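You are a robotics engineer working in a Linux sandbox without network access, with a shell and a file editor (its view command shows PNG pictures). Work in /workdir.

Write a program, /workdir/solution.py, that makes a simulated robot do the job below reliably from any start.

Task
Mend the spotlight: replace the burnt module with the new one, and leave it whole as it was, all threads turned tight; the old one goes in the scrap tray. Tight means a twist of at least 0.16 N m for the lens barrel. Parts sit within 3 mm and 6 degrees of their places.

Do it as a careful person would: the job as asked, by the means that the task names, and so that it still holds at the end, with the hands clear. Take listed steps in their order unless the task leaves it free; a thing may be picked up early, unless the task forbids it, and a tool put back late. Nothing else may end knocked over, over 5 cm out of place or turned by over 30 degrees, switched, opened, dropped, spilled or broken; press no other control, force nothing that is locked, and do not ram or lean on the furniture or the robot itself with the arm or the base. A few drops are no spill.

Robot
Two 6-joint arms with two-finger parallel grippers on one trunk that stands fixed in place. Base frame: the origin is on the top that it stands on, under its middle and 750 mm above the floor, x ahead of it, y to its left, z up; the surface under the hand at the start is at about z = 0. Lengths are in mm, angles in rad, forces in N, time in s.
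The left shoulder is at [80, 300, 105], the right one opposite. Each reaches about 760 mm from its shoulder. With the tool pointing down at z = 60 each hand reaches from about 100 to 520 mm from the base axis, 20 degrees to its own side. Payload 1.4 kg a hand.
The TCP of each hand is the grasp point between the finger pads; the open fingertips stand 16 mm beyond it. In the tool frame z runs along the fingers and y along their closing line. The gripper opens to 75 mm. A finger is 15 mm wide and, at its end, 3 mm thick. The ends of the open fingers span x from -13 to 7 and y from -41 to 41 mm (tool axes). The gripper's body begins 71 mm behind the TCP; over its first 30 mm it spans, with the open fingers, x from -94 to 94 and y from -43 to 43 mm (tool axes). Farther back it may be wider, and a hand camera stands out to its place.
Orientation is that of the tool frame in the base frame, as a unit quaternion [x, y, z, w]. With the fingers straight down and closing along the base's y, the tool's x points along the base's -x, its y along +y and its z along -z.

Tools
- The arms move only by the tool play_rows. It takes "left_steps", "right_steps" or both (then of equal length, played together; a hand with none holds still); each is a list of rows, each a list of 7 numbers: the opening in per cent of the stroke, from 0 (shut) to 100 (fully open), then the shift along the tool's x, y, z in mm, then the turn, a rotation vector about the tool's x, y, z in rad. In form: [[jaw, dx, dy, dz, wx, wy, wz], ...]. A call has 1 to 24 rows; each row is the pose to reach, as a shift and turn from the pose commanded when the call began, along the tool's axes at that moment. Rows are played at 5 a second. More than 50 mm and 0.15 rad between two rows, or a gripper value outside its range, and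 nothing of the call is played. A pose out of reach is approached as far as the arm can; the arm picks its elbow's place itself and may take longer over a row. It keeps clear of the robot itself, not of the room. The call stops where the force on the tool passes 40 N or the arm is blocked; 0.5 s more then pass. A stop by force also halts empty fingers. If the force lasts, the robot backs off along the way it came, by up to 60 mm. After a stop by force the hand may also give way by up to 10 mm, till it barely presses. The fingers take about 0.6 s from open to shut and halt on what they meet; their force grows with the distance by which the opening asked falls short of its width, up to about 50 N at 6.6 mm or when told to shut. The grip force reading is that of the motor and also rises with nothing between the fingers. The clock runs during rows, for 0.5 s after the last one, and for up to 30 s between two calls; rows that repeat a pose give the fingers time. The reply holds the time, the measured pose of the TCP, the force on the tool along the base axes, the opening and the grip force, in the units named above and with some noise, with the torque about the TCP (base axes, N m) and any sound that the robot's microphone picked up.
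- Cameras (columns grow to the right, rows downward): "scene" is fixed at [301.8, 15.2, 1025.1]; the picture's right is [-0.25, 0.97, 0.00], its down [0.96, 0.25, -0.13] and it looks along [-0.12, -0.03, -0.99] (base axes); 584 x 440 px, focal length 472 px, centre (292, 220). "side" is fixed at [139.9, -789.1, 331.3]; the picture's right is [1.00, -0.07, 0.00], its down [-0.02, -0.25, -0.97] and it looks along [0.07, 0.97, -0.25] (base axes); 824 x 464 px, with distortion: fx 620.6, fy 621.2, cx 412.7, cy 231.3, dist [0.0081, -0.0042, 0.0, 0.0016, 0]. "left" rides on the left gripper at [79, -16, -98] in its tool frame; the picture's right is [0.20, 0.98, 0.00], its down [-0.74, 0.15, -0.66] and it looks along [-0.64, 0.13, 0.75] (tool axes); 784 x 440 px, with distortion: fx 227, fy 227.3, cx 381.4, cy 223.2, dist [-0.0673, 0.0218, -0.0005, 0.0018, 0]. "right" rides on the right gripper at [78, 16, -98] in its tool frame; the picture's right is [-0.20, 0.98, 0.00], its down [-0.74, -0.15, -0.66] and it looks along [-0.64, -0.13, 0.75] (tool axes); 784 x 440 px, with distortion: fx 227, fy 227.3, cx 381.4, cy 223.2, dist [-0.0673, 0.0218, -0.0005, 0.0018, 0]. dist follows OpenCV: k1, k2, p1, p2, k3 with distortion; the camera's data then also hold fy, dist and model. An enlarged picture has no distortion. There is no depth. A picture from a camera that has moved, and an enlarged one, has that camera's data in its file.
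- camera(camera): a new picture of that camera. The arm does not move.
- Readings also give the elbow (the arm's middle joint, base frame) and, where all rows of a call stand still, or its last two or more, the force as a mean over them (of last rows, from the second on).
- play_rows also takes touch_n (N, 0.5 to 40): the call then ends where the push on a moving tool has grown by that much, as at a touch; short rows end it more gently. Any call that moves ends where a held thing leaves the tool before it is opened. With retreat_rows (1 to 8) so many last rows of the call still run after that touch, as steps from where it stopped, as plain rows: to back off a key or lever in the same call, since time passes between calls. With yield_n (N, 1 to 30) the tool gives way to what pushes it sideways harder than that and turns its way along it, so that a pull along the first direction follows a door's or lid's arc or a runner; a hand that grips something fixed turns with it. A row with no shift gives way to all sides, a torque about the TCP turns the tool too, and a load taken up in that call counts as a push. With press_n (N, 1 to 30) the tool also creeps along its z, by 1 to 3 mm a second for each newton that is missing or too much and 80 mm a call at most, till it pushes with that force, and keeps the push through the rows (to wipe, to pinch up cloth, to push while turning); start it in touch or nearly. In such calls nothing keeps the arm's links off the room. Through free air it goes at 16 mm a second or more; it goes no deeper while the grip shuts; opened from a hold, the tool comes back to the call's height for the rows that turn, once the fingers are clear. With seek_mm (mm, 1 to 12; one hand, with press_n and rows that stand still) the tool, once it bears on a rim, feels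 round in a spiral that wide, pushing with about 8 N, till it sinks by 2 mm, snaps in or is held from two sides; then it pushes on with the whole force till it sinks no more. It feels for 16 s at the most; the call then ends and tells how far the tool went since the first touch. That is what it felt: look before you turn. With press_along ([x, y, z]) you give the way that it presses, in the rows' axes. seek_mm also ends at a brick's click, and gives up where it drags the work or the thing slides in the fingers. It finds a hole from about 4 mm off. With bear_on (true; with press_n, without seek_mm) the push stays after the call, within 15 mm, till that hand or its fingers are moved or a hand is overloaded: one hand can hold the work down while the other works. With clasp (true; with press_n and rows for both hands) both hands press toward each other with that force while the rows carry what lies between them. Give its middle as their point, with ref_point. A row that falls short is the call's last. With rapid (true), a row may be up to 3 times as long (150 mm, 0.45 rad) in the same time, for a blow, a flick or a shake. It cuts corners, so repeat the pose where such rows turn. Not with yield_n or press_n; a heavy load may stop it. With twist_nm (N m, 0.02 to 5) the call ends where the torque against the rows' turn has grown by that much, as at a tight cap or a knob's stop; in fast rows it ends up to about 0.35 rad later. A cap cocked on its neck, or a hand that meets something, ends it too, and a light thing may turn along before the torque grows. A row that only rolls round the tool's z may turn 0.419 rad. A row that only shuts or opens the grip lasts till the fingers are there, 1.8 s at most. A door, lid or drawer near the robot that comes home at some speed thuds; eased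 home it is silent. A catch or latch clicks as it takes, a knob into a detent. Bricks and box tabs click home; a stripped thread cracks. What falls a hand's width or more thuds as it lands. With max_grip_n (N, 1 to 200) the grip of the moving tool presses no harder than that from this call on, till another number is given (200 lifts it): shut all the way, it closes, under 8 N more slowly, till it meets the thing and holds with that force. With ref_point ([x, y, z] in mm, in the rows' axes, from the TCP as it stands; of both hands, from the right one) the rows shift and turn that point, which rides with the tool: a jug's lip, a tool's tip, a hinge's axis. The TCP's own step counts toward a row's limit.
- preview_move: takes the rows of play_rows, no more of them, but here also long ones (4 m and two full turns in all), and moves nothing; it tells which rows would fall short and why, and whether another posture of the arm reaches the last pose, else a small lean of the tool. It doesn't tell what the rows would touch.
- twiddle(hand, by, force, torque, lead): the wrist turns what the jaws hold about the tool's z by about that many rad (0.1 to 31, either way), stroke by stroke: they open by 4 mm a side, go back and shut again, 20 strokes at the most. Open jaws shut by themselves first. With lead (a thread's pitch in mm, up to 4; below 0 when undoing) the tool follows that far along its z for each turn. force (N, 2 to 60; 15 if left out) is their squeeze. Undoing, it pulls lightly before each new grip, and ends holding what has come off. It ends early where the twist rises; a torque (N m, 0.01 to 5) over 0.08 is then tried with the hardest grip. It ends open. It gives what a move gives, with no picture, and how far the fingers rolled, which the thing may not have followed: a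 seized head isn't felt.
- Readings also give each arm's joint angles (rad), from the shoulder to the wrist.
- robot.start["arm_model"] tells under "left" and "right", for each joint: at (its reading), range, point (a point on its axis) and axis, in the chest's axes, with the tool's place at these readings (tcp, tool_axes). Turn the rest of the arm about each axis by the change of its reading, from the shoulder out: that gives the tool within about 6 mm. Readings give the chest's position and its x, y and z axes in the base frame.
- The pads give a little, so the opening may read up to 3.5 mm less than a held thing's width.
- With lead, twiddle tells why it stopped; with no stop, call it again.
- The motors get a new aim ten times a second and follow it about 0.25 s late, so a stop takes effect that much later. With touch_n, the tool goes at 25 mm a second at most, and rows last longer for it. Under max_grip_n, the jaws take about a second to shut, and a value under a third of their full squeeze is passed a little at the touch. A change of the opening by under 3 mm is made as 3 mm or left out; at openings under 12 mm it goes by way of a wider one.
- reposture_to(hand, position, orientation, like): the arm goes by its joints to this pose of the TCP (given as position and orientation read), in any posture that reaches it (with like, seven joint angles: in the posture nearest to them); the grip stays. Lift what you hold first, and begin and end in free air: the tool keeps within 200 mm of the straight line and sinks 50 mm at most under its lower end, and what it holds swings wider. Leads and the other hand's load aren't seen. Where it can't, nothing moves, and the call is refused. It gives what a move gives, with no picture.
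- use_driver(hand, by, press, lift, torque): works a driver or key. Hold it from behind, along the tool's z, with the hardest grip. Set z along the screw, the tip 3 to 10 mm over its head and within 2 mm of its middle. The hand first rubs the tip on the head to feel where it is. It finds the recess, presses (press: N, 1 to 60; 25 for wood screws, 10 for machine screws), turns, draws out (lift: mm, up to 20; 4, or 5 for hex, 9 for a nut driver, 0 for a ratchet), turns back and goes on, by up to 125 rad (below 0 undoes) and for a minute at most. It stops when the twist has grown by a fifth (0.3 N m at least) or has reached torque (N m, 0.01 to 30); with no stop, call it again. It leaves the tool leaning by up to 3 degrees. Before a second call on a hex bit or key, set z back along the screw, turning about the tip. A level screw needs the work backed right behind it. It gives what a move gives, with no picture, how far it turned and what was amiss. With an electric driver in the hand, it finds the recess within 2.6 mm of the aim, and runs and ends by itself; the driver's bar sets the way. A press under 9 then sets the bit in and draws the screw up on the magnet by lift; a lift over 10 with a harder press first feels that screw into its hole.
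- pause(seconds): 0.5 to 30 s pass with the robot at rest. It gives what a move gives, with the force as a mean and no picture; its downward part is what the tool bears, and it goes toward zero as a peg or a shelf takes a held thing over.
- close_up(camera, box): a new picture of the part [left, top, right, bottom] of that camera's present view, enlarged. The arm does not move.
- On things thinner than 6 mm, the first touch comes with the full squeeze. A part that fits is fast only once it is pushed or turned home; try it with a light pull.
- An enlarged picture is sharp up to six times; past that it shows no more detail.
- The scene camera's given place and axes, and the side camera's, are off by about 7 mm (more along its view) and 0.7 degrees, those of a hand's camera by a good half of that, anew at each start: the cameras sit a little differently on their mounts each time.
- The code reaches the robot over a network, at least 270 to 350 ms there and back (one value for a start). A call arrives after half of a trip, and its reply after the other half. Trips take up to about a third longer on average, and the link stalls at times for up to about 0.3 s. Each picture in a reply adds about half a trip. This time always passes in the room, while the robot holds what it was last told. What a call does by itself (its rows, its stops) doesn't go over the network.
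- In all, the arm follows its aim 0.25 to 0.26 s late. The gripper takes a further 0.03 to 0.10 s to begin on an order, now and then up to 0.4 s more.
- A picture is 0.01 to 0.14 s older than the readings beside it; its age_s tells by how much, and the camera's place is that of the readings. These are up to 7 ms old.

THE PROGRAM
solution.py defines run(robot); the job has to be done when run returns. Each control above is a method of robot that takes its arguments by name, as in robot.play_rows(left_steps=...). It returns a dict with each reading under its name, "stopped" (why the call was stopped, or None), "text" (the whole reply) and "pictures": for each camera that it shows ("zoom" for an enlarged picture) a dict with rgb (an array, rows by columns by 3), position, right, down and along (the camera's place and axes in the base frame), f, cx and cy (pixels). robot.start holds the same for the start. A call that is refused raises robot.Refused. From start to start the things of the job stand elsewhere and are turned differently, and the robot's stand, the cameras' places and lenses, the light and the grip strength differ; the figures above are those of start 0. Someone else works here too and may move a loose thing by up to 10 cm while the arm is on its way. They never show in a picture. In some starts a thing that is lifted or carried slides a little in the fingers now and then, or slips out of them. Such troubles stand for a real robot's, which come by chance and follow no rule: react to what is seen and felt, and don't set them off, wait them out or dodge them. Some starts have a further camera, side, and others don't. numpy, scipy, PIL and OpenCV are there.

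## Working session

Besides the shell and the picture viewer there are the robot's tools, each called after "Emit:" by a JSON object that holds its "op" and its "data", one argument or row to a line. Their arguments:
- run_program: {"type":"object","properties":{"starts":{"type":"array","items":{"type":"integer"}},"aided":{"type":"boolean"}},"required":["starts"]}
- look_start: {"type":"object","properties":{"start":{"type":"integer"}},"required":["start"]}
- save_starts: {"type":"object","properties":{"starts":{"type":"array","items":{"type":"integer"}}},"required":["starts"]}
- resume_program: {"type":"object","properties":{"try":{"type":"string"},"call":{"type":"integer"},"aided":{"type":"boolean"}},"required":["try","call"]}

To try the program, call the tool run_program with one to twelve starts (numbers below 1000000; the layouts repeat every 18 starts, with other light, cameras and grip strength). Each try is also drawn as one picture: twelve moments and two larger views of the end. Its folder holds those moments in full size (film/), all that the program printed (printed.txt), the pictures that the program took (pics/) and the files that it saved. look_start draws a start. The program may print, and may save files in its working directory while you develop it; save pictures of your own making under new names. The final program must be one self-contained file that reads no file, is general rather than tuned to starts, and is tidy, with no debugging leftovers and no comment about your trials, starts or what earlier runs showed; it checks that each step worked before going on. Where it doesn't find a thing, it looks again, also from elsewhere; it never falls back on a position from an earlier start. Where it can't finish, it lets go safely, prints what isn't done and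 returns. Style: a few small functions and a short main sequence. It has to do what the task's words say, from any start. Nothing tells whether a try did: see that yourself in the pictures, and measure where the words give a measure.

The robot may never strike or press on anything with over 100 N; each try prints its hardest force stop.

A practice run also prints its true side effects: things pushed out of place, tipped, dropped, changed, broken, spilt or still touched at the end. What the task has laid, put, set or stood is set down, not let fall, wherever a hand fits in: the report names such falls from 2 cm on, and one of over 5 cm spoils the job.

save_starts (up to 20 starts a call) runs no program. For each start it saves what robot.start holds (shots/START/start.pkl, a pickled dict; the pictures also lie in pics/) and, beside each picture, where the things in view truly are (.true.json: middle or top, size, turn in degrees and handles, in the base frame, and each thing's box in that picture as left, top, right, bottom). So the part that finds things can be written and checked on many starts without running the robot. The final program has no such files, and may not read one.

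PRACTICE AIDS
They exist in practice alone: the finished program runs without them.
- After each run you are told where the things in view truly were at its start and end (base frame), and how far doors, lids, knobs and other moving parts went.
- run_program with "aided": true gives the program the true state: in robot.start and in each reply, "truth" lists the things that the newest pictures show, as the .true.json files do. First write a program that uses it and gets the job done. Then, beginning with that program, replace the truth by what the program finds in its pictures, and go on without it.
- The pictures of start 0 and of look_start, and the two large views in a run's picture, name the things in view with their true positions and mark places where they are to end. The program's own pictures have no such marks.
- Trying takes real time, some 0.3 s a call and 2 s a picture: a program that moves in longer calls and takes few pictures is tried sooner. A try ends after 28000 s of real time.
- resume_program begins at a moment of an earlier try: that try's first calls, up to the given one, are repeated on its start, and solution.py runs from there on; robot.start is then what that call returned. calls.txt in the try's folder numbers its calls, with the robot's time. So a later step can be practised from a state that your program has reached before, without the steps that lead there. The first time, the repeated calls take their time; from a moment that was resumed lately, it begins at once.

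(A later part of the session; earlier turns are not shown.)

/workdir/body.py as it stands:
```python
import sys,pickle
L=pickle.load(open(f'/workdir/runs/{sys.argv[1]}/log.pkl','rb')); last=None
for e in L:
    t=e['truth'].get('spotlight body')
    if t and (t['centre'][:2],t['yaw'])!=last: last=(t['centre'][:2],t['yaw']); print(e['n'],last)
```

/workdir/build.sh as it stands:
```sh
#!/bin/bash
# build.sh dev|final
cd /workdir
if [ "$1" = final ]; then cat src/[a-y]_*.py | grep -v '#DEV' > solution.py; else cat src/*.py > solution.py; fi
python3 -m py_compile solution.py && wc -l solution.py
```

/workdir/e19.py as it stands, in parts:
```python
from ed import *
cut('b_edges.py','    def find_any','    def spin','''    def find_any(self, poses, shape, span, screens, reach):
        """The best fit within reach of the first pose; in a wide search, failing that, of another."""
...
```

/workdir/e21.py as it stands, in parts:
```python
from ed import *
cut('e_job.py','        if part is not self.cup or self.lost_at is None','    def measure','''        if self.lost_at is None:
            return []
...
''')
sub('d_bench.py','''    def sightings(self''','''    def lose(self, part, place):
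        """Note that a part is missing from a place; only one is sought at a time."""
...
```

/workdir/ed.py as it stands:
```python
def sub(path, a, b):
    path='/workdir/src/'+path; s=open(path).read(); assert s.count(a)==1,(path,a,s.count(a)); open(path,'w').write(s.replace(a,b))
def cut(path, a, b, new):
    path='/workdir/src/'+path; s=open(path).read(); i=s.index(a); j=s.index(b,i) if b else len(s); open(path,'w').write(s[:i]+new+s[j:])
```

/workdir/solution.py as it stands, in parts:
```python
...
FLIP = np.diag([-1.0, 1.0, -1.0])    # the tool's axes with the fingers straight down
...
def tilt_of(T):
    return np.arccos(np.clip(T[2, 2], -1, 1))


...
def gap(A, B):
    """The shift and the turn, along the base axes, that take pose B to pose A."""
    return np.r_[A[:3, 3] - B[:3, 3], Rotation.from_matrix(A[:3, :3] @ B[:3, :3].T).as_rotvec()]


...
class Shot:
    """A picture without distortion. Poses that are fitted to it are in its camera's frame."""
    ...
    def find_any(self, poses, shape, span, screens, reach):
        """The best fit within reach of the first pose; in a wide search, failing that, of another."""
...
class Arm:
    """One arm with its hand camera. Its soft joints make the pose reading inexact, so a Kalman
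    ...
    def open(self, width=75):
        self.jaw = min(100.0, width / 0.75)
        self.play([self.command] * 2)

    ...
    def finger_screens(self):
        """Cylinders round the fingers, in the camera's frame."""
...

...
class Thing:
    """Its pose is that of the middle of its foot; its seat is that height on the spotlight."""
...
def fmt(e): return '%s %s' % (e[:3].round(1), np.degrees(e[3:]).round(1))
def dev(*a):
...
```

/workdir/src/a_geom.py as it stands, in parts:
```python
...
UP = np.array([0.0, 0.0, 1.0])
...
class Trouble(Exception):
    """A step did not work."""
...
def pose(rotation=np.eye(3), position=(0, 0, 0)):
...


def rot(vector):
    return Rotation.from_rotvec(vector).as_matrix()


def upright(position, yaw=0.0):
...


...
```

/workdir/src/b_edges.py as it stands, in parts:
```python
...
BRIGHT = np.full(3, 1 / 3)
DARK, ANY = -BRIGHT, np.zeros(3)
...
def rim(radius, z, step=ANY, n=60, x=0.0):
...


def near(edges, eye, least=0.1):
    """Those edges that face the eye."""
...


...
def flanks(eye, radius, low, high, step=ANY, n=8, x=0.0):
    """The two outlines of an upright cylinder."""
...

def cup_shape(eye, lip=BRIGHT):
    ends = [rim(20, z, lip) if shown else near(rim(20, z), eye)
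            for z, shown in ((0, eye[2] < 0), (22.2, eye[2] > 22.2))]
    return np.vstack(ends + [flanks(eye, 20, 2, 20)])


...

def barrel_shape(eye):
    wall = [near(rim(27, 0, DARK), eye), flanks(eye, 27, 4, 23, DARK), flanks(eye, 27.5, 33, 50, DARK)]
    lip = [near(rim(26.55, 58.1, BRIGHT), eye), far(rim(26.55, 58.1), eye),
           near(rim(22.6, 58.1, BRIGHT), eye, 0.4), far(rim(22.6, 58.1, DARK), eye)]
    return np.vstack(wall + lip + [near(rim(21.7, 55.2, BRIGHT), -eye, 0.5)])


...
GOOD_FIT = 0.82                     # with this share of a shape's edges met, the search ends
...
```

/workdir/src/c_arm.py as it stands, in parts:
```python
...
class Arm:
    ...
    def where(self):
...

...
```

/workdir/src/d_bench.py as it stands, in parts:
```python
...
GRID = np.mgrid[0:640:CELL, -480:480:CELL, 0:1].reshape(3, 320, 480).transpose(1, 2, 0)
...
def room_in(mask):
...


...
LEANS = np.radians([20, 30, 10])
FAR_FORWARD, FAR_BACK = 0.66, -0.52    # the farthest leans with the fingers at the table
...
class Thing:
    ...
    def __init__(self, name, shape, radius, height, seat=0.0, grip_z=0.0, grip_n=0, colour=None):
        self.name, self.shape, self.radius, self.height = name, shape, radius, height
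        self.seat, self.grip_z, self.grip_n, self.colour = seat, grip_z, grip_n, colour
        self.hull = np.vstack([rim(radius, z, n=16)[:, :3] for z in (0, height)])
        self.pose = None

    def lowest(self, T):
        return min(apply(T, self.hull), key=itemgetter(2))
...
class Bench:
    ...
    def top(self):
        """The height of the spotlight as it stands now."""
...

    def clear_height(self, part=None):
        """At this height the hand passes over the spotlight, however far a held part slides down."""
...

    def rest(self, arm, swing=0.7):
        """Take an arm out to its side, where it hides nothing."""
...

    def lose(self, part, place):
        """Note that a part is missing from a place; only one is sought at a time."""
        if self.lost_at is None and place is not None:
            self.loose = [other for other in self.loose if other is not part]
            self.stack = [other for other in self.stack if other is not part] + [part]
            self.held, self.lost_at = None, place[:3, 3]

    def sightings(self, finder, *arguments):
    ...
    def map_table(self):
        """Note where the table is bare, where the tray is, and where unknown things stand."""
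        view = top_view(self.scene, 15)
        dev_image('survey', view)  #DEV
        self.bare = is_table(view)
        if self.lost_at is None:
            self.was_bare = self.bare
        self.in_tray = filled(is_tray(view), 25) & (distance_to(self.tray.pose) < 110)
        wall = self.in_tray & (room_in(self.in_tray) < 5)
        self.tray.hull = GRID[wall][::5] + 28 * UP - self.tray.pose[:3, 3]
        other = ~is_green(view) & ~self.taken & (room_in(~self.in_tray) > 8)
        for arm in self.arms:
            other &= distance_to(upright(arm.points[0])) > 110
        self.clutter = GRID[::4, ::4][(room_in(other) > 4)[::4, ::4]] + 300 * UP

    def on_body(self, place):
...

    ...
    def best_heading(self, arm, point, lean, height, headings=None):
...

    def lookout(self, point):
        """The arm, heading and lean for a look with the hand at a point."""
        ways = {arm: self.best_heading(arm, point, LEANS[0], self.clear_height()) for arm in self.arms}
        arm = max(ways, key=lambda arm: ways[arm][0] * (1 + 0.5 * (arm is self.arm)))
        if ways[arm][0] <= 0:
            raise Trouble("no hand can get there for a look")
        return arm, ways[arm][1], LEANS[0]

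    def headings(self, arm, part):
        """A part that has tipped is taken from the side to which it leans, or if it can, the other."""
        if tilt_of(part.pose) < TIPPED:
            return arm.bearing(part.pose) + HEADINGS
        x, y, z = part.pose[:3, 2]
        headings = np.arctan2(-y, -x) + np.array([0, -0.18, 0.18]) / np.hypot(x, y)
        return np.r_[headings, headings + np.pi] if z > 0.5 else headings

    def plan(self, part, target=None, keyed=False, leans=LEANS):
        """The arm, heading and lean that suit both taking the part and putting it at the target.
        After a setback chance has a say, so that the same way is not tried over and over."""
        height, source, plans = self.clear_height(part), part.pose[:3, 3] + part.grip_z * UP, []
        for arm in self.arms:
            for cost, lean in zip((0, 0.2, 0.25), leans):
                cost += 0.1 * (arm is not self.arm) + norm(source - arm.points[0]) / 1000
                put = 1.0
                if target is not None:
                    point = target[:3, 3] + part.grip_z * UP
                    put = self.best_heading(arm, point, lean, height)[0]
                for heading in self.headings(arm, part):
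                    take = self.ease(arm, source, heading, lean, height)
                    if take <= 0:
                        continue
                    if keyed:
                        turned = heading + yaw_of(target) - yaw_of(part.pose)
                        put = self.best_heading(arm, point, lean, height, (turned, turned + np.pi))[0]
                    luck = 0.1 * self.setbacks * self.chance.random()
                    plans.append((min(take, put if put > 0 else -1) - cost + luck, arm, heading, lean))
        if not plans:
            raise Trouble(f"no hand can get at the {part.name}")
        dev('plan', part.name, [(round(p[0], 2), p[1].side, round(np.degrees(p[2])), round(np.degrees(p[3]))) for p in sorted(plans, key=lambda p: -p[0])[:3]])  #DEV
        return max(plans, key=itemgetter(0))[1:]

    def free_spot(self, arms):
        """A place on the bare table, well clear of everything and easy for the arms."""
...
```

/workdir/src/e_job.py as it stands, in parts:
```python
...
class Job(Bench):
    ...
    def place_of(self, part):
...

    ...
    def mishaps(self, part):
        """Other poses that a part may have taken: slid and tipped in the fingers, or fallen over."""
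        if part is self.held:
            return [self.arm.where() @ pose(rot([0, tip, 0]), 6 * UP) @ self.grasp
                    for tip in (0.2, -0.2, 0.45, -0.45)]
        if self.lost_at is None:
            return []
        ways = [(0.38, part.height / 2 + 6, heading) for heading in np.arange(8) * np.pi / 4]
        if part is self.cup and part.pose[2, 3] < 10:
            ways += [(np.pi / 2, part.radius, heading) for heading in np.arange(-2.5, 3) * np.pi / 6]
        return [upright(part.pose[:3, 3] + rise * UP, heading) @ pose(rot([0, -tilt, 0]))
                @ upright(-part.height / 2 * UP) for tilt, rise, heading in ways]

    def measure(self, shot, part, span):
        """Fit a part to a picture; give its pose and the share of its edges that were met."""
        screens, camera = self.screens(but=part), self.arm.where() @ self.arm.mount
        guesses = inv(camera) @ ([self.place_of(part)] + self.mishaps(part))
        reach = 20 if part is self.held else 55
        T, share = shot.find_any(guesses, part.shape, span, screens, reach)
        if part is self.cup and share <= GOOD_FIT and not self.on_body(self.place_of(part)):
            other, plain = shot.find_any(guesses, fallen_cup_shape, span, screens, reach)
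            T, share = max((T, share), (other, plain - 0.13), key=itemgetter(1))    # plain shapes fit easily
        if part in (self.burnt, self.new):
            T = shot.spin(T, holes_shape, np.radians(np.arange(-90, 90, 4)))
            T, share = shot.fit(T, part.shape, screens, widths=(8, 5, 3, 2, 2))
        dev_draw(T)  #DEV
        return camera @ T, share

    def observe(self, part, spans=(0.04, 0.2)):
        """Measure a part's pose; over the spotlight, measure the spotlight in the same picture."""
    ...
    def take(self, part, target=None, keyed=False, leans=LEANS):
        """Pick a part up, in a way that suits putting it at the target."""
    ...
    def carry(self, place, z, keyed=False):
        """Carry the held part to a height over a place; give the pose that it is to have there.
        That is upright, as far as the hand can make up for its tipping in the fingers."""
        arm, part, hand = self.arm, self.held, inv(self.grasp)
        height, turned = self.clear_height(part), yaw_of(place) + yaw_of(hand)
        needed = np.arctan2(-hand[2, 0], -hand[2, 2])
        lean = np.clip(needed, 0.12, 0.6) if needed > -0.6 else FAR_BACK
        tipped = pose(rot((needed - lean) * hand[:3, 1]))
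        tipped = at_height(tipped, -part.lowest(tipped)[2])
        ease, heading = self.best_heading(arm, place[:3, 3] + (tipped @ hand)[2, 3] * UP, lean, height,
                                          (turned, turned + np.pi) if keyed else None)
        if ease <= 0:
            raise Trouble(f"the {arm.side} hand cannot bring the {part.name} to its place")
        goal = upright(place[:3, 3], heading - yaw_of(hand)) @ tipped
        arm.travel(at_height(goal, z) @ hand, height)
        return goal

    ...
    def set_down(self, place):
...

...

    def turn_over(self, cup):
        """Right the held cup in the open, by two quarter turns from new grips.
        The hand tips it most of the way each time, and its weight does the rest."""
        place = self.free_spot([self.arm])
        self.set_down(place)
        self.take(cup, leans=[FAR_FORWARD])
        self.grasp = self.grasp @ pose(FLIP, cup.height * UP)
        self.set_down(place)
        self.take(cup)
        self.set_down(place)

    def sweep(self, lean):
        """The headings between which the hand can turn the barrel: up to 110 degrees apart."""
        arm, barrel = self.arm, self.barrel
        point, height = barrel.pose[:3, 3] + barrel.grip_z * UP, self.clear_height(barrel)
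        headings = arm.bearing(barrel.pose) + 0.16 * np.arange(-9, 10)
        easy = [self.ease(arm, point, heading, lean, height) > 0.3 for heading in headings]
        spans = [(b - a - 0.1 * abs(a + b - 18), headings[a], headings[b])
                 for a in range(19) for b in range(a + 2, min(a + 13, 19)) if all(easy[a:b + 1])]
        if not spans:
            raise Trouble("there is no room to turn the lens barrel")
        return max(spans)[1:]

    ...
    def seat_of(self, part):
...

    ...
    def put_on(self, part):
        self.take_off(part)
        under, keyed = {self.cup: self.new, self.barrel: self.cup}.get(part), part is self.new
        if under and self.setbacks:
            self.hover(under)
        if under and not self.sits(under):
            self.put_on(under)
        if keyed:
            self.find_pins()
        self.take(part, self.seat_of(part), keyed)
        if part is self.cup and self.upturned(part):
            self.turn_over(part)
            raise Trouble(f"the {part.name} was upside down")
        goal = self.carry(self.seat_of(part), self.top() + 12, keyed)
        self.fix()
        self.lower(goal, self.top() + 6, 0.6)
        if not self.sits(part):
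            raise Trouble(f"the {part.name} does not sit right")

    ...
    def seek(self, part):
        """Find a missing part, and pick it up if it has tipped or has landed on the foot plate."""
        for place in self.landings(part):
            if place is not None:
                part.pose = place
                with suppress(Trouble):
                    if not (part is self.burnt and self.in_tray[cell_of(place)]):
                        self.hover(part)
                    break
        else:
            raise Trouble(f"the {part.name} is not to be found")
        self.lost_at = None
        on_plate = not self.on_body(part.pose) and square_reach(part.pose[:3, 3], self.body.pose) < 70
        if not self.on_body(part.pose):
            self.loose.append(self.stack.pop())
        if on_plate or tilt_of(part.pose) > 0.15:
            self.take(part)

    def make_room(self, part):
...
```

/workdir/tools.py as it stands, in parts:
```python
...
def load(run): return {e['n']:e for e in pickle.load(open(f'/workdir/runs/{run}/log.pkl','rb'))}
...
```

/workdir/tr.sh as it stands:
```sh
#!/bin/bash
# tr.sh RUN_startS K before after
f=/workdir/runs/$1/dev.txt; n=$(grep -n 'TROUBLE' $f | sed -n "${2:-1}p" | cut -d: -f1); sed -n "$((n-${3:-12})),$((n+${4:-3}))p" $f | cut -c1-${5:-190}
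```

View /workdir/v/a.png

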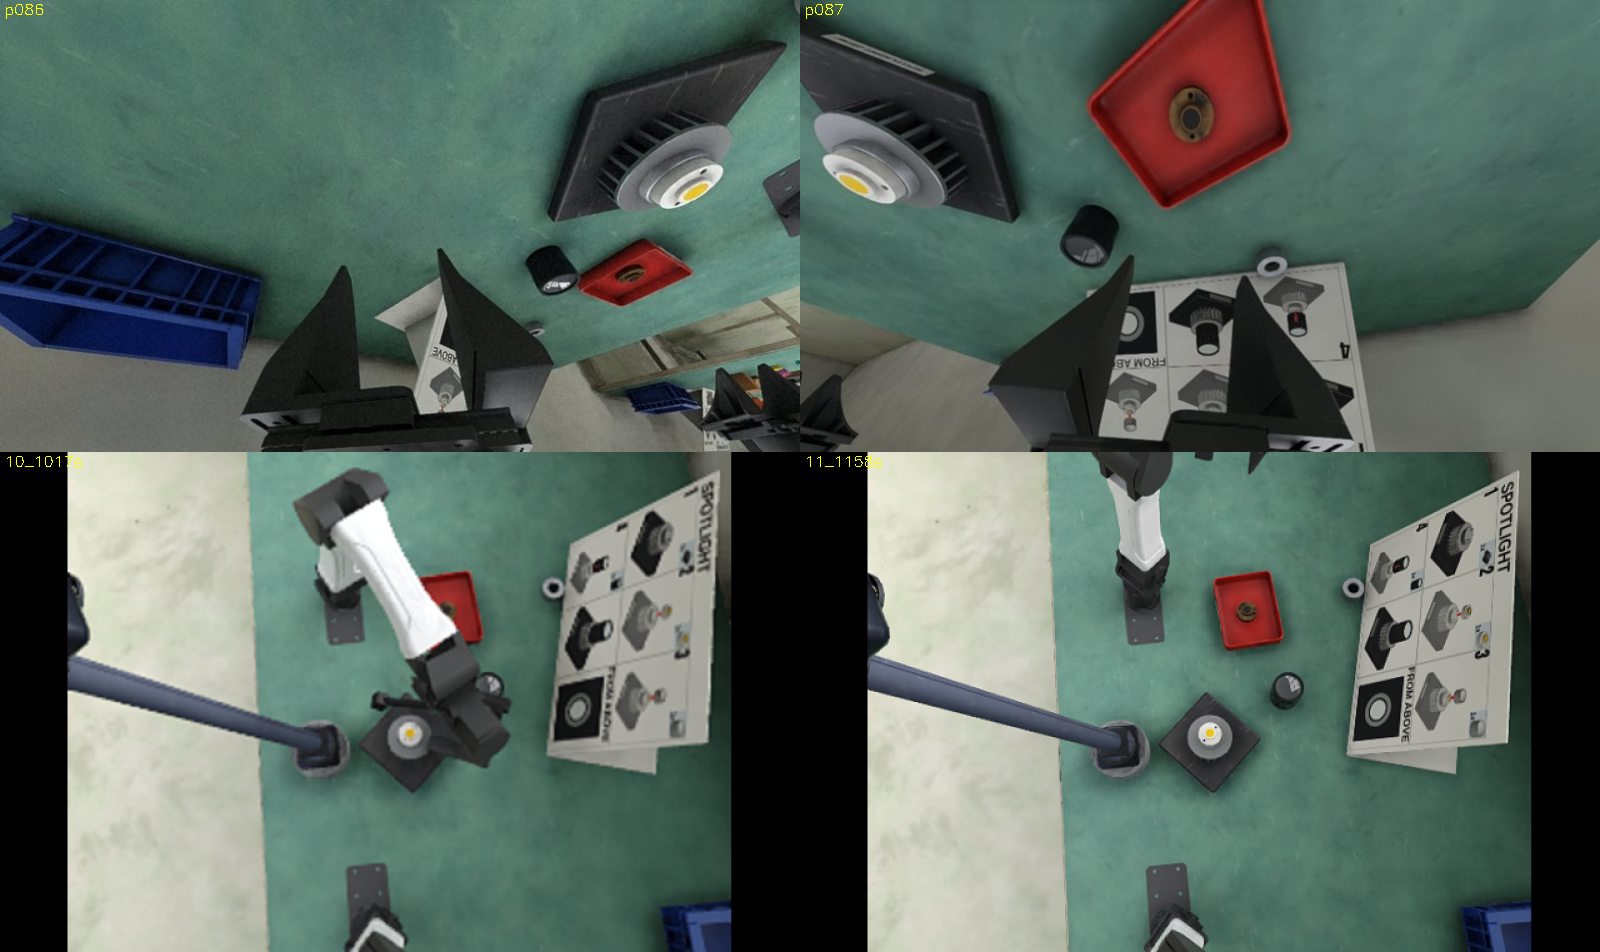

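```bash
cd /workdir && cp -r src old/src_039 && cat ed.py res.sh && python3 - <<'E'
from ed import *
sub('e_job.py','''        if part is self.held:
            return [self.arm.where() @ pose(rot([0, tip, 0]), 6 * UP) @ self.grasp
                    for tip in (0.2, -0.2, 0.45, -0.45)]
''','''        if part is self.held:
            slid = [upright(-share * part.height * UP) @ self.place_of(part) for share in (0.25, 0.5)]
            return slid + [self.arm.where() @ pose(rot([0, tip, 0]), 6 * UP) @ self.grasp
                           for tip in (0.2, -0.2, 0.45, -0.45)]
''')
sub('e_job.py','''        goal = self.carry(self.seat_of(part), self.top() + 12, keyed)
''','''        goal = self.carry(self.seat_of(part), self.top() + 4 + part.height / 2, keyed)
''')
sub('e_job.py','np.clip(needed, 0.12, 0.6)','np.clip(needed, 0.12, FAR_FORWARD)')
cut('d_bench.py','''        ways = {arm: self.best_heading(arm, point, LEANS[0]''','''    def headings(''','''        for lean in (LEANS[0], FAR_FORWARD):
            ways = {arm: self.best_heading(arm, point, lean, self.clear_height()) for arm in self.arms}
            arm = max(ways, key=lambda arm: ways[arm][0] * (1 + 0.5 * (arm is self.arm)))
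            if ways[arm][0] > 0:
                return arm, ways[arm][1], lean
        raise Trouble("no hand can get there for a look")

''')
sub('d_bench.py','''        if not plans:
''','''        if not plans and leans is LEANS:
            return self.plan(part, target, keyed, [FAR_FORWARD])
        if not plans:
''')
sub('d_bench.py','''        self.clutter = GRID[::4, ::4][(room_in(other) > 4)[::4, ::4]] + 300 * UP
''','''        depth = room_in(other)[::4, ::4]
        slope = 2.4 if self.setbacks > 2 else 75    # at need the hand may lean over their very feet
        self.clutter = (GRID[::4, ::4] + slope * depth[..., None] * UP)[depth > 4]
''')
E
sed -n '/def lookout/,/def headings/p' src/d_bench.py; tail -5 runs/039_start167/calls.txt; grep -n "left the tool" runs/039_start167/calls.txt | cut -c1-200; sed -n '268,280p' runs/039_start167/calls.txt | cut -c1-150
```

```text
def sub(path, a, b):
    path='/workdir/src/'+path; s=open(path).read(); assert s.count(a)==1,(path,a,s.count(a)); open(path,'w').write(s.replace(a,b))
def cut(path, a, b, new):
    path='/workdir/src/'+path; s=open(path).read(); i=s.index(a); j=s.index(b,i) if b else len(s); open(path,'w').write(s[:i]+new+s[j:])
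#!/bin/bash
# res.sh 'python state code' : dev build that starts from a given state
cd /workdir; ./build.sh dev; python3 - "$1" <<'P'
import sys
s=open('solution.py').read().replace('RESUME = None','RESUME = %r'%sys.argv[1]); open('solution.py','w').write(s)
P
    def lookout(self, point):
        """The arm, heading and lean for a look with the hand at a point."""
        for lean in (LEANS[0], FAR_FORWARD):
            ways = {arm: self.best_heading(arm, point, lean, self.clear_height()) for arm in self.arms}
            arm = max(ways, key=lambda arm: ways[arm][0] * (1 + 0.5 * (arm is self.arm)))
            if ways[arm][0] > 0:
                return arm, ways[arm][1], lean
        raise Trouble("no hand can get there for a look")

    def headings(self, arm, part):
451 1149.6 s play_rows
452 1149.9 s close_up
453 1154.9 s play_rows
454 1156.8 s pause
455 1158.2 s play_rows
268 496.4 s play_rows
269 496.7 s close_up
270 498.9 s play_rows
271 500.2 s play_rows
272 501.4 s play_rows
273 504.7 s play_rows
274 506.5 s play_rows
275 506.8 s close_up
276 507.3 s close_up
277 509.9 s play_rows
278 511.7 s pause
279 513.1 s play_rows
280 518.7 s play_rows
```

```bash
cd /workdir && ./build.sh dev && cat > t_slid.py <<'E'
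import pickle, sys, time
exec(open('solution.py').read().split('_run = run')[0])
L={e['n']:e for e in pickle.load(open('runs/039_start173/log.pkl','rb'))}
barrel=Thing("lens barrel", barrel_shape, 27, 58.1, 62, 38, 25, (61, 64, 63))
e=L[20]; place=upright([204-5,10+4.9,148.5]); grasp=inv(e['where'])@place
class A: pass
for n in (20,21,22,23):
    e=L[n]; shot=Shot(e['pic']); cam=e['where']@e['mount']; a=A(); a.mount=e['mount']; a.opening=e['opening']
    p=e['where']@grasp
    g=[p]+[upright(-s*58*UP)@p for s in (0.25,0.5)]+[e['where']@pose(rot([0,t,0]),6*UP)@grasp for t in (0.2,-0.2,0.45,-0.45)]
    t0=time.time(); T,share=shot.find_any(inv(cam)@g,barrel_shape,0.2,Arm.finger_screens(a),20)
    print(n,round(share,2),fmt(gap(cam@T,p)),(cam@T)[:3,3],e['truth']['lens barrel']['foot_top_z'],time.time()-t0)
E
python3 t_slid.py; ./res.sh 'j.stack=[j.new]; j.loose=[j.barrel,j.burnt]; j.lose(j.cup,upright([377,275,110])); j.skip=4'
```

```text
1356 solution.py
20 0.87 [  3.1  -5.6 -30.2] [-4.2 -1.2 -1.4] [202.12   9.32 118.32] [116.0, 179.0] 1.5451369285583496
21 0.88 [  3.3  -5.6 -30.2] [-4.2 -1.2 -0.9] [200.38   8.82 118.36] [116.0, 179.0] 1.3753738403320312
22 0.92 [  0.1  -2.7 -33.4] [-0.6 -0.6 -0.5] [357.99   3.39   5.17] [6.0, 65.0] 2.006516456604004
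23 0.92 [  0.1  -2.7 -33.4] [-0.6 -0.6 -1.2] [357.98   3.36   5.12] [6.0, 65.0] 1.1021645069122314
1356 solution.py
```

Emit:
{"op": "resume_program", "data": {
  "try": "039_start167",
  "call": 280,
  "aided": true
}}

```text
start 167: the program ran to its end; ended at 533 s after 11 calls; force stops 0; side effects: none; picture: runs/040_start167/film.png
truly, at the start (base frame, mm): spotlight body middle [157.0, 0.0, 41.0], turned -137.0 degrees; new module middle [286.0, -195.0, 9.0], turned -151.0 degrees; reflector cup middle [157.0, 0.0, 96.0], turned -137.0 degrees; lens barrel middle [157.0, 0.0, 91.0], turned -137.0 degrees; burnt module middle [157.0, 0.0, 83.0], turned -137.0 degrees; scrap top [255.0, 240.0, 4.0], turned -87.0 degrees; scrap tray middle [255.0, 240.0, 14.0], turned -87.0 degrees; leaflet middle [546.0, 127.0, 133.0], turned -106.0 degrees; blue tote middle [625.0, -450.0, 50.0], turned -91.0 degrees
truly, at the end (base frame, mm): spotlight body middle [157.0, 0.0, 41.0], turned -137.0 degrees; new module middle [157.0, 0.0, 83.0], turned -137.0 degrees; reflector cup middle [457.0, 261.0, 11.0], turned -154.0 degrees; lens barrel middle [303.0, 73.0, 29.0], turned -75.0 degrees; burnt module middle [253.0, 240.0, 13.0], turned -25.0 degrees; scrap top [255.0, 240.0, 4.0], turned -87.0 degrees; scrap tray middle [255.0, 240.0, 14.0], turned -87.0 degrees; leaflet middle [546.0, 127.0, 133.0], turned -106.0 degrees
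0, in run
    try: _run(robot)
         ~~~~^^^^^^^
  File "solution.py", line 1299, in run
    while steps and job.attempt(*steps[0]):
                    ~~~~~~~~~~~^^^^^^^^^^^
  File "solution.py", line 1355, in _skip
    return self.skip >= 0 or _attempt(self, step, part)
                             ~~~~~~~~^^^^^^^^^^^^^^^^^^
  File "solution.py", line 1273, in attempt
    self.take_stock()
    ~~~~~~~~~~~~~~~^^
  File "solution.py", line 1261, in take_stock
    self.seek(self.stack[-1])
    ~~~~~~~~~^^^^^^^^^^^^^^^^
  File "solution.py", line 1232, in seek
    for place in self.landings(part):
                 ~~~~~~~~~~~~~^^^^^^
  File "solution.py", line 1225, in landings
    yield find_newcomer(self.scene, self.was_bare & ~self.taken, self.lost_at)
                                    ~~~~~~~~~~~~~~^~~~~~~~~~~~~
TypeError: unsupported operand type(s) for &: 'NoneType' and 'bool'
```

```bash
cd /workdir && ./res.sh 'j.stack=[j.new]; j.loose=[j.barrel,j.burnt]; j.lose(j.cup,upright([377,275,110])); j.was_bare=np.zeros((320,480),bool); j.skip=4'
```

```text
1356 solution.py
```

Emit:
{"op": "resume_program", "data": {
  "try": "039_start167",
  "call": 280,
  "aided": true
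}}

```text
start 167: the program ran to its end; ended at 1256 s after 312 calls; force stops 0; side effects: none; picture: runs/041_start167/film.png
truly, at the start (base frame, mm): spotlight body middle [157.0, 0.0, 41.0], turned -137.0 degrees; new module middle [286.0, -195.0, 9.0], turned -151.0 degrees; reflector cup middle [157.0, 0.0, 96.0], turned -137.0 degrees; lens barrel middle [157.0, 0.0, 91.0], turned -137.0 degrees; burnt module middle [157.0, 0.0, 83.0], turned -137.0 degrees; scrap top [255.0, 240.0, 4.0], turned -87.0 degrees; scrap tray middle [255.0, 240.0, 14.0], turned -87.0 degrees; leaflet middle [546.0, 127.0, 133.0], turned -106.0 degrees; blue tote middle [625.0, -450.0, 50.0], turned -91.0 degrees
truly, at the end (base frame, mm): spotlight body middle [157.0, 0.0, 41.0], turned -138.0 degrees; new module middle [157.0, 0.0, 83.0], turned -138.0 degrees; reflector cup middle [157.0, 1.0, 96.0], turned 66.0 degrees; lens barrel middle [157.0, 0.0, 91.0], turned -104.0 degrees; burnt module middle [253.0, 240.0, 13.0], turned -25.0 degrees; scrap top [255.0, 240.0, 4.0], turned -87.0 degrees; scrap tray middle [255.0, 240.0, 14.0], turned -87.0 degrees; blue tote middle [625.0, -450.0, 50.0], turned -91.0 degrees
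Setback: the reflector cup is not to be found
Setback: the reflector cup is not to be found
Setback: the reflector cup is not to be found
Setback: the reflector cup was upside down
```

```bash
cd /workdir && ./tr.sh 041_start167 3 0 75 210 | grep -v " find "; python3 body.py 041_start167 | tail -5
```

```text
[22 778s] TROUBLE the reflector cup is not to be found
[22 782s]    play r 2  p [ 258.3 -467.7  159.7] lag [0.5 0.3 0.2] [ 0.1  0.3 -0.5] F [-0.3, 0.2, -0.3] Mz 0.01 open 75.0
[22 784s]    play l 2  p [259.4 466.3 160.3] lag [-0.7  1.1 -0.3] [0.6 0.4 0.5] F [-1.0, -0.3, -0.6] Mz 0.0 open 74.8
[23 784s] mount left [ 78.95 -12.42 -93.25] [0.32, 0.96, 0.96, 0.96, 0.48, 0.46, 0.39]
[23 786s]    play l 2  p [259.3 467.1 159.7] lag [-0.6  0.3  0.3] [0.6 0.2 0.2] F [0.4, -0.8, -0.6] Mz -0.01 open 62.0
[23 792s]    play l 22  p [478.8 268.2  97. ] lag [ 0.8 -1.4 -9.4] [0.4 0.9 0.2] F [0.0, 0.0, -0.2] Mz -0.02 open 62.0
[24 792s] see reflector cup 0.98 [-30.8  -6.1  -4.9] [-1.3  3.2 -1.7]  TRUE [457.0, 261.0] yaw -154.0 tilt 180 z 0.0
[24 798s]    play l 23  p [259.6 466.3 160.9] lag [-0.9  1.1 -0.9] [0.4 0.4 0.4] F [0.0, -0.3, -1.7] Mz -0.02 open 62.0
[24 801s]    play l 2  p [259.1 466.2 161.2] lag [-0.4  1.2 -1.2] [0.6 0.3 0.4] F [-0.6, -1.0, -0.8] Mz -0.01 open 60.8
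[24 806s]    play l 24  p [170.5  10.4 126.5] lag [ 2.6 -6.1  0. ] [ 0.1 -0.4 -0.2] F [-1.5, 1.6, -0.2] Mz -0.03 open 60.8
[24 808s]    play l 2  p [170.9  10.4 126. ] lag [ 2.2 -6.1  0.5] [ 0.  -0.3 -0.2] F [-1.3, 1.4, -1.2] Mz -0.02 open 60.8
[25 808s] fix 0.94 [  7.9 -12.1   2.3] [-1.6 -3.1  0.1]
[26 808s] fix 0.88 [ 0.1 -0.  -0.1] [-0.1 -0.1  0.1]
[26 808s] see new module 0.95 [ 0.2  0.3 -0.2] [-0.3 -0.1  0.3] at [ 0.2  0.3 73.8] [-0.3 -0.1  0.3] TRUE [157.0, 0.0] yaw -137.0 tilt 0 z 74.0
[26 808s] plan reflector cup [(-0.4, 'left', -35, 30), (-0.51, 'left', -20, 30), (-0.59, 'left', 40, 30)]
[26 810s]    play l 2  p [178.9  -1.9 128.4] lag [ 2.1 -5.9  0.3] [ 0.  -0.3 -0.2] F [-0.8, -0.1, -0.7] Mz -0.02 open 60.8
[26 816s]    play l 24  p [480.7 269.4  94.5] lag [-0.8 -1.8 -7.4] [0.3 1.  0.1] F [0.4, 0.1, 0.6] Mz -0.05 open 60.8
[27 816s] see reflector cup 0.98 [-15.4  -7.1  -4.6] [-0.2 -0.  -2.7]  TRUE [457.0, 261.0] yaw -154.0 tilt 180 z 0.0
[27 820s]    play l 16  p [467.1 258.5  41.4] lag [-2.6 -0.2 -8. ] [0.7 0.7 0.5] F [0.2, -0.2, 0.3] Mz -0.02 open 60.8
[28 820s] see reflector cup 0.93 [ 0.9 -0.  -0.1] [0.1 0.1 0. ]  TRUE [457.0, 261.0] yaw -154.0 tilt 180 z 0.0
[28 823s]    play l 7  p [465.7 259.3  21.6] lag [-2.7  0.8 -8.4] [0.9 0.8 0.6] F [0.5, -0.1, 0.6] Mz 0.01 open 60.8
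[29 823s] see reflector cup 0.97 [ 0.2  0.  -0.2] [-0.  0.  0.]  TRUE [457.0, 261.0] yaw -154.0 tilt 180 z 0.0
[29 825s]    play l 5  p [466.5 260.8  16.4] lag [-3.5  0.4 -7.8] [0.7 0.6 0.4] F [-0.7, 0.0, -0.3] Mz -0.02 open 60.8
[29 826s]    play l 2  p [467.  261.2  16.6] lag [-2.2 -0.2 -4.1] [0.3 0.5 0.2] F [1.6, -0.9, 0.0] Mz -0.03 open 60.8
[29 830s]    play l 2 {'max_grip_n': 8} p [466.8 261.2  16.4] lag [-2.  -0.2 -3.9] [0.4 0.3 0.1] F [0.4, 0.6, 0.4] Mz -0.01 open 39.8
[29 831s]    play l 4  p [464.4 261.3  33.3] lag [2.5 0.  7.9] [ 0.  -1.2  0. ] F [0.0, 0.2, -0.6] Mz -0.02 open 39.8
[30 831s] see reflector cup 0.91 [0.5 1.6 0.4] [ 0.1 -0.1 -0. ]  TRUE [455.0, 261.0] yaw -154.0 tilt 179 z 16.0
[31 831s] see reflector cup 0.91 [-0.  0.  0.] [-0.  0.  0.]  TRUE [455.0, 261.0] yaw -154.0 tilt 179 z 16.0
[31 831s] upturned 0.01589927
[31 835s]    play l 12  p [413.3 348.9  75. ] lag [-0.8 -0.3 -6.5] [-0.4  0.3  0.1] F [0.2, -0.3, 1.1] Mz 0.02 open 39.8
[32 835s] see reflector cup 0.82 [ 0.  0. -0.] [ 0.  -0.   0.8]  TRUE [406.0, 351.0] yaw -142.0 tilt 179 z 58.0
[32 835s]    miss [-0.8 -0.6 -5.9] [-0.5  0.4 -0.7]
[32 841s]    play l 24 {'touch_n': 5} p [415.1 350.3  15.6] lag [ -2.   -1.6 -18.4] [-0.2  0.6 -0. ] F [-0.3, -0.6, -0.5] Mz -0.02 open 39.8 stopped in row 22 (left hand): the force on the tool changed by as mu
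[33 841s] see reflector cup 0.99 [-0.3 -0.   0.4] [-0.3  0.6 -0. ]  TRUE [407.0, 351.0] yaw -142.0 tilt 180 z 0.0
[33 843s]    play l 2  p [415.2 349.6  15.5] lag [-0.1  0.7  0.1] [0. 0. 0.] F [-0.2, 1.1, -0.3] Mz 0.02 open 55.8
[33 845s]    play l 3  p [410.2 349.   38.5] lag [4.7 1.3 6.6] [ 0.5 -1.4 -0. ] F [-0.6, -0.4, -0.7] Mz 0.0 open 55.8
[34 845s] see reflector cup 0.95 [-0.1 -0.1  0.5] [-0.1 -0.  -0. ]  TRUE [407.0, 351.0] yaw -142.0 tilt 180 z 0.0
[34 845s] plan reflector cup [(0.83, 'left', -37, 38), (0.83, 'left', -7, 38), (0.79, 'left', 83, 38)]
[34 846s]    play l 2  p [410.4 348.7  38.7] lag [4.5 1.6 6.4] [ 0.5 -1.4 -0. ] F [0.4, 0.0, -0.2] Mz -0.04 open 61.8
[34 849s]    play l 10  p [414.  351.2  92.4] lag [ 0.3  0.3 -5.5] [ 0.2 -0.1 -0.2] F [0.6, -0.6, 0.4] Mz -0.01 open 61.8
[35 849s] see reflector cup 0.98 [ 0.3 -0.9 -0.5] [-0.  -0.1 -0. ]  TRUE [407.0, 351.0] yaw -142.0 tilt 180 z 0.0
[35 853s]    play l 14  p [416.  351.   39.7] lag [-0.4 -0.1 -4.6] [ 0.4 -0.3 -0.1] F [-0.3, -0.2, 0.6] Mz 0.01 open 61.8
[36 853s] see reflector cup 0.93 [ 0.6 -0.7 -0.2] [ 0.   0.1 -0. ]  TRUE [407.0, 351.0] yaw -142.0 tilt 180 z 0.0
[36 856s]    play l 6  p [416.  349.3  21. ] lag [-0.8  0.4 -4.8] [0.5 0.2 0. ] F [-0.5, 1.4, 0.4] Mz -0.02 open 61.8
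[37 856s] see reflector cup 0.98 [ 0.3  0.  -0.3] [ 0.  -0.1  0.1]  TRUE [407.0, 351.0] yaw -142.0 tilt 180 z 0.0
[37 858s]    play l 5  p [415.3 349.9  15.8] lag [-0.4  0.2 -4.1] [0.5 0.3 0.1] F [0.1, 0.4, 0.7] Mz 0.01 open 61.8
[37 859s]    play l 2  p [415.2 350.   15.6] lag [-0.1  0.  -2. ] [ 0.3  0.1 -0.1] F [0.5, -0.6, 0.2] Mz -0.01 open 61.8
[37 862s]    play l 2 {'max_grip_n': 8} p [414.7 349.6  14.8] lag [ 0.4  0.4 -1.2] [ 0.4 -0.  -0. ] F [-0.2, 0.4, 0.4] Mz 0.03 open 38.4
[37 864s]    play l 4  p [411.1 347.8  33.1] lag [3.6 1.9 7.5] [ 0.6 -1.4  0. ] F [0.3, 0.2, -0.6] Mz 0.03 open 38.4
[38 864s] see reflector cup 0.86 [-0.8 -0.1  0.2] [-0.1  0.   0. ]  TRUE [402.0, 349.0] yaw -142.0 tilt 178 z 17.0
[38 869s]    play l 23  p [412.4 350.5  52.6] lag [ 1.3  0.7 -3.4] [ 1.6 -0.3 -0.1] F [-0.2, -0.5, 0.3] Mz -0.01 open 38.4
[39 869s] see reflector cup 0.87 [-0.2  1.1 -1.6] [-2.   0.6 -0.3]  TRUE [401.0, 359.0] yaw -179.0 tilt 116 z 17.0
[39 869s]    miss [ 1.3 -0.7 -1.4] [ 3.6 -0.9  0.4]
[39 872s]    play l 3  p [412.8 348.5  50. ] lag [ 2.   1.4 -2.1] [ 1.3 -0.3  0. ] F [0.1, 1.3, 0.6] Mz -0.02 open 38.4
[40 872s] see reflector cup 0.85 [0. 0. 0.] [ 0.  0. -0.]  TRUE [401.0, 357.0] yaw -177.0 tilt 113 z 15.0
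[40 872s]    miss [0.8 1.1 1.3] [-0.1  0.  -0.1]
[40 876s]    play l 20 {'touch_n': 5} p [414.4 348.3  30.6] lag [  0.6   1.5 -37.6] [ 0.6 -0.4  0.5] F [-0.4, 0.6, 0.3] Mz 0.03 open 38.4 stopped in row 12 (left hand): the force on the tool changed by as much 
[41 876s] see reflector cup 0.84 [ 0. -0.  0.] [-0. -0.  0.]  TRUE [403.0, 357.0] yaw -178.0 tilt 112 z -4.0
[41 878s]    play l 2  p [414.3 348.7  30.7] lag [ 0.1 -0.4 -0.1] [-0.   0.1 -0.2] F [0.5, 0.6, 0.8] Mz -0.01 open 56.4
[41 880s]    play l 3  p [412. 349.  53.] lag [ 2.2 -0.7  7.2] [-0.4 -1.1 -0.1] F [-1.2, 0.0, -0.6] Mz -0.05 open 56.4
[42 880s] see reflector cup 0.82 [1.3 0.5 0.9] [ 0.2 -1.3  0.3]  TRUE [406.0, 349.0] yaw -172.0 tilt 90 z -5.0
[42 880s] plan reflector cup [(0.5, 'left', -72, 20), (0.35, 'left', -82, 20), (0.31, 'left', -72, 30)]
[42 882s]    play l 2  p [411.8 348.5  53.3] lag [ 2.4 -0.2  6.9] [-0.4 -1.1 -0.1] F [0.1, 0.0, -0.6] Mz -0.03 open 62.4
[42 885s]    play l 14  p [416.9 342.2  84.5] lag [-0.5 -1.4  2.5] [-0.4 -0.4  0.2] F [1.2, -0.5, -0.2] Mz -0.01 open 62.4
[43 885s] see reflector cup 0.72 [-1.2 -3.3 -4.5] [-1.1 -0.1 -0.1]  TRUE [406.0, 349.0] yaw -172.0 tilt 90 z -5.0
[43 890s]    play l 13  p [412.  358.4  46.6] lag [-0.   0.  -3.9] [-0.6  0.  -0.2] F [-0.3, -0.2, 1.5] Mz 0.01 open 62.4
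-1 ([157.0, 0.0], -137.0)
69 ([157.0, 0.0], -138.0)
```

```bash
cd /workdir && cp -r src old/src_041 && python3 - <<'E'
from ed import *
cut('b_edges.py','def cup_shape(eye, lip=BRIGHT):','def barrel_shape','''def tube_shape(eye, radius, height, lip=ANY):
    ends = [rim(radius, z, lip) if shown else near(rim(radius, z), eye)
            for z, shown in ((0, eye[2] < 0), (height, eye[2] > height))]
    return np.vstack(ends + [flanks(eye, radius, 2, height - 2.2)])


def cup_shape(eye):
    return tube_shape(eye, 20, 22.2, BRIGHT)


''')
sub('d_bench.py','''        self.pose = None

    def lowest''','''        self.pose, self.fallen, self.is_tube = None, False, height > radius

    def plain_shape(self, eye):
        """Its outline, with either end up or none."""
        return tube_shape(eye, self.radius, self.height)

    def lowest''')
sub('d_bench.py','''            self.held, self.lost_at = None, place[:3, 3]
''','''            self.held, self.lost_at, part.fallen = None, place[:3, 3], True
''')
sub('e_job.py','if part is self.cup and part.pose[2, 3] < 10:','if part.is_tube and part.pose[2, 3] < 10:')
sub('e_job.py','''        if part is self.cup and share <= GOOD_FIT and not self.on_body(self.place_of(part)):
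            other, plain = shot.find_any(guesses, fallen_cup_shape, span, screens, reach)
            T, share = max((T, share), (other, plain - 0.13), key=itemgetter(1))    # plain shapes fit easily
        if part in (self.burnt, self.new):
''','''        if part.is_tube and part.fallen and share <= GOOD_FIT and not self.on_body(self.place_of(part)):
            other, plain = shot.find_any(guesses, part.plain_shape, span, screens, reach)
            T, share = max((T, share), (other, plain - 0.13), key=itemgetter(1))    # plain fits come easy
        if not part.is_tube:
''')
cut('e_job.py','    def turn_over(self, cup):','    def sweep(','''    def turn_over(self, tube):
        """Right the held tube in the open, by two quarter turns from new grips.
        The hand tips it most of the way each time, and its weight does the rest."""
        place = self.free_spot([self.arm])
        self.set_down(place)
        self.take(tube, leans=[FAR_FORWARD])
        self.grasp = self.grasp @ pose(FLIP, tube.height * UP)
        self.set_down(place)
        self.take(tube, leans=[FAR_FORWARD])
        self.set_down(place)

''')
sub('e_job.py','''        if on_plate or tilt_of(part.pose) > 0.15:
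            self.take(part)
''','''        if on_plate or tilt_of(part.pose) > 0.15:
            self.take(part, leans=[FAR_FORWARD] if tilt_of(part.pose) > 1 else LEANS)
''')
E
cat > exp_tail.py <<'E'

_take_off = Job.take_off
def _spoil(self, part):
    was = part in self.stack
    _take_off(self, part)
    if part is self.barrel and was and not part.fallen:
        part.fallen = True
        dev('SPOIL')
        self.take(part)
        self.observe(part); dev('UPRIGHT HELD')
        self.turn_over(part)
        self.take(part)
        self.observe(part); dev('UPSIDE HELD')
        self.turn_over(part)
        self.take(part)
        self.observe(part); dev('UPRIGHT HELD')
        self.set_down(self.free_spot([self.arm]))
        raise SystemError('done')
Job.take_off = _spoil
E
./build.sh dev && cat exp_tail.py >> solution.py && python3 -m py_compile solution.py
```

```text
1359 solution.py
```

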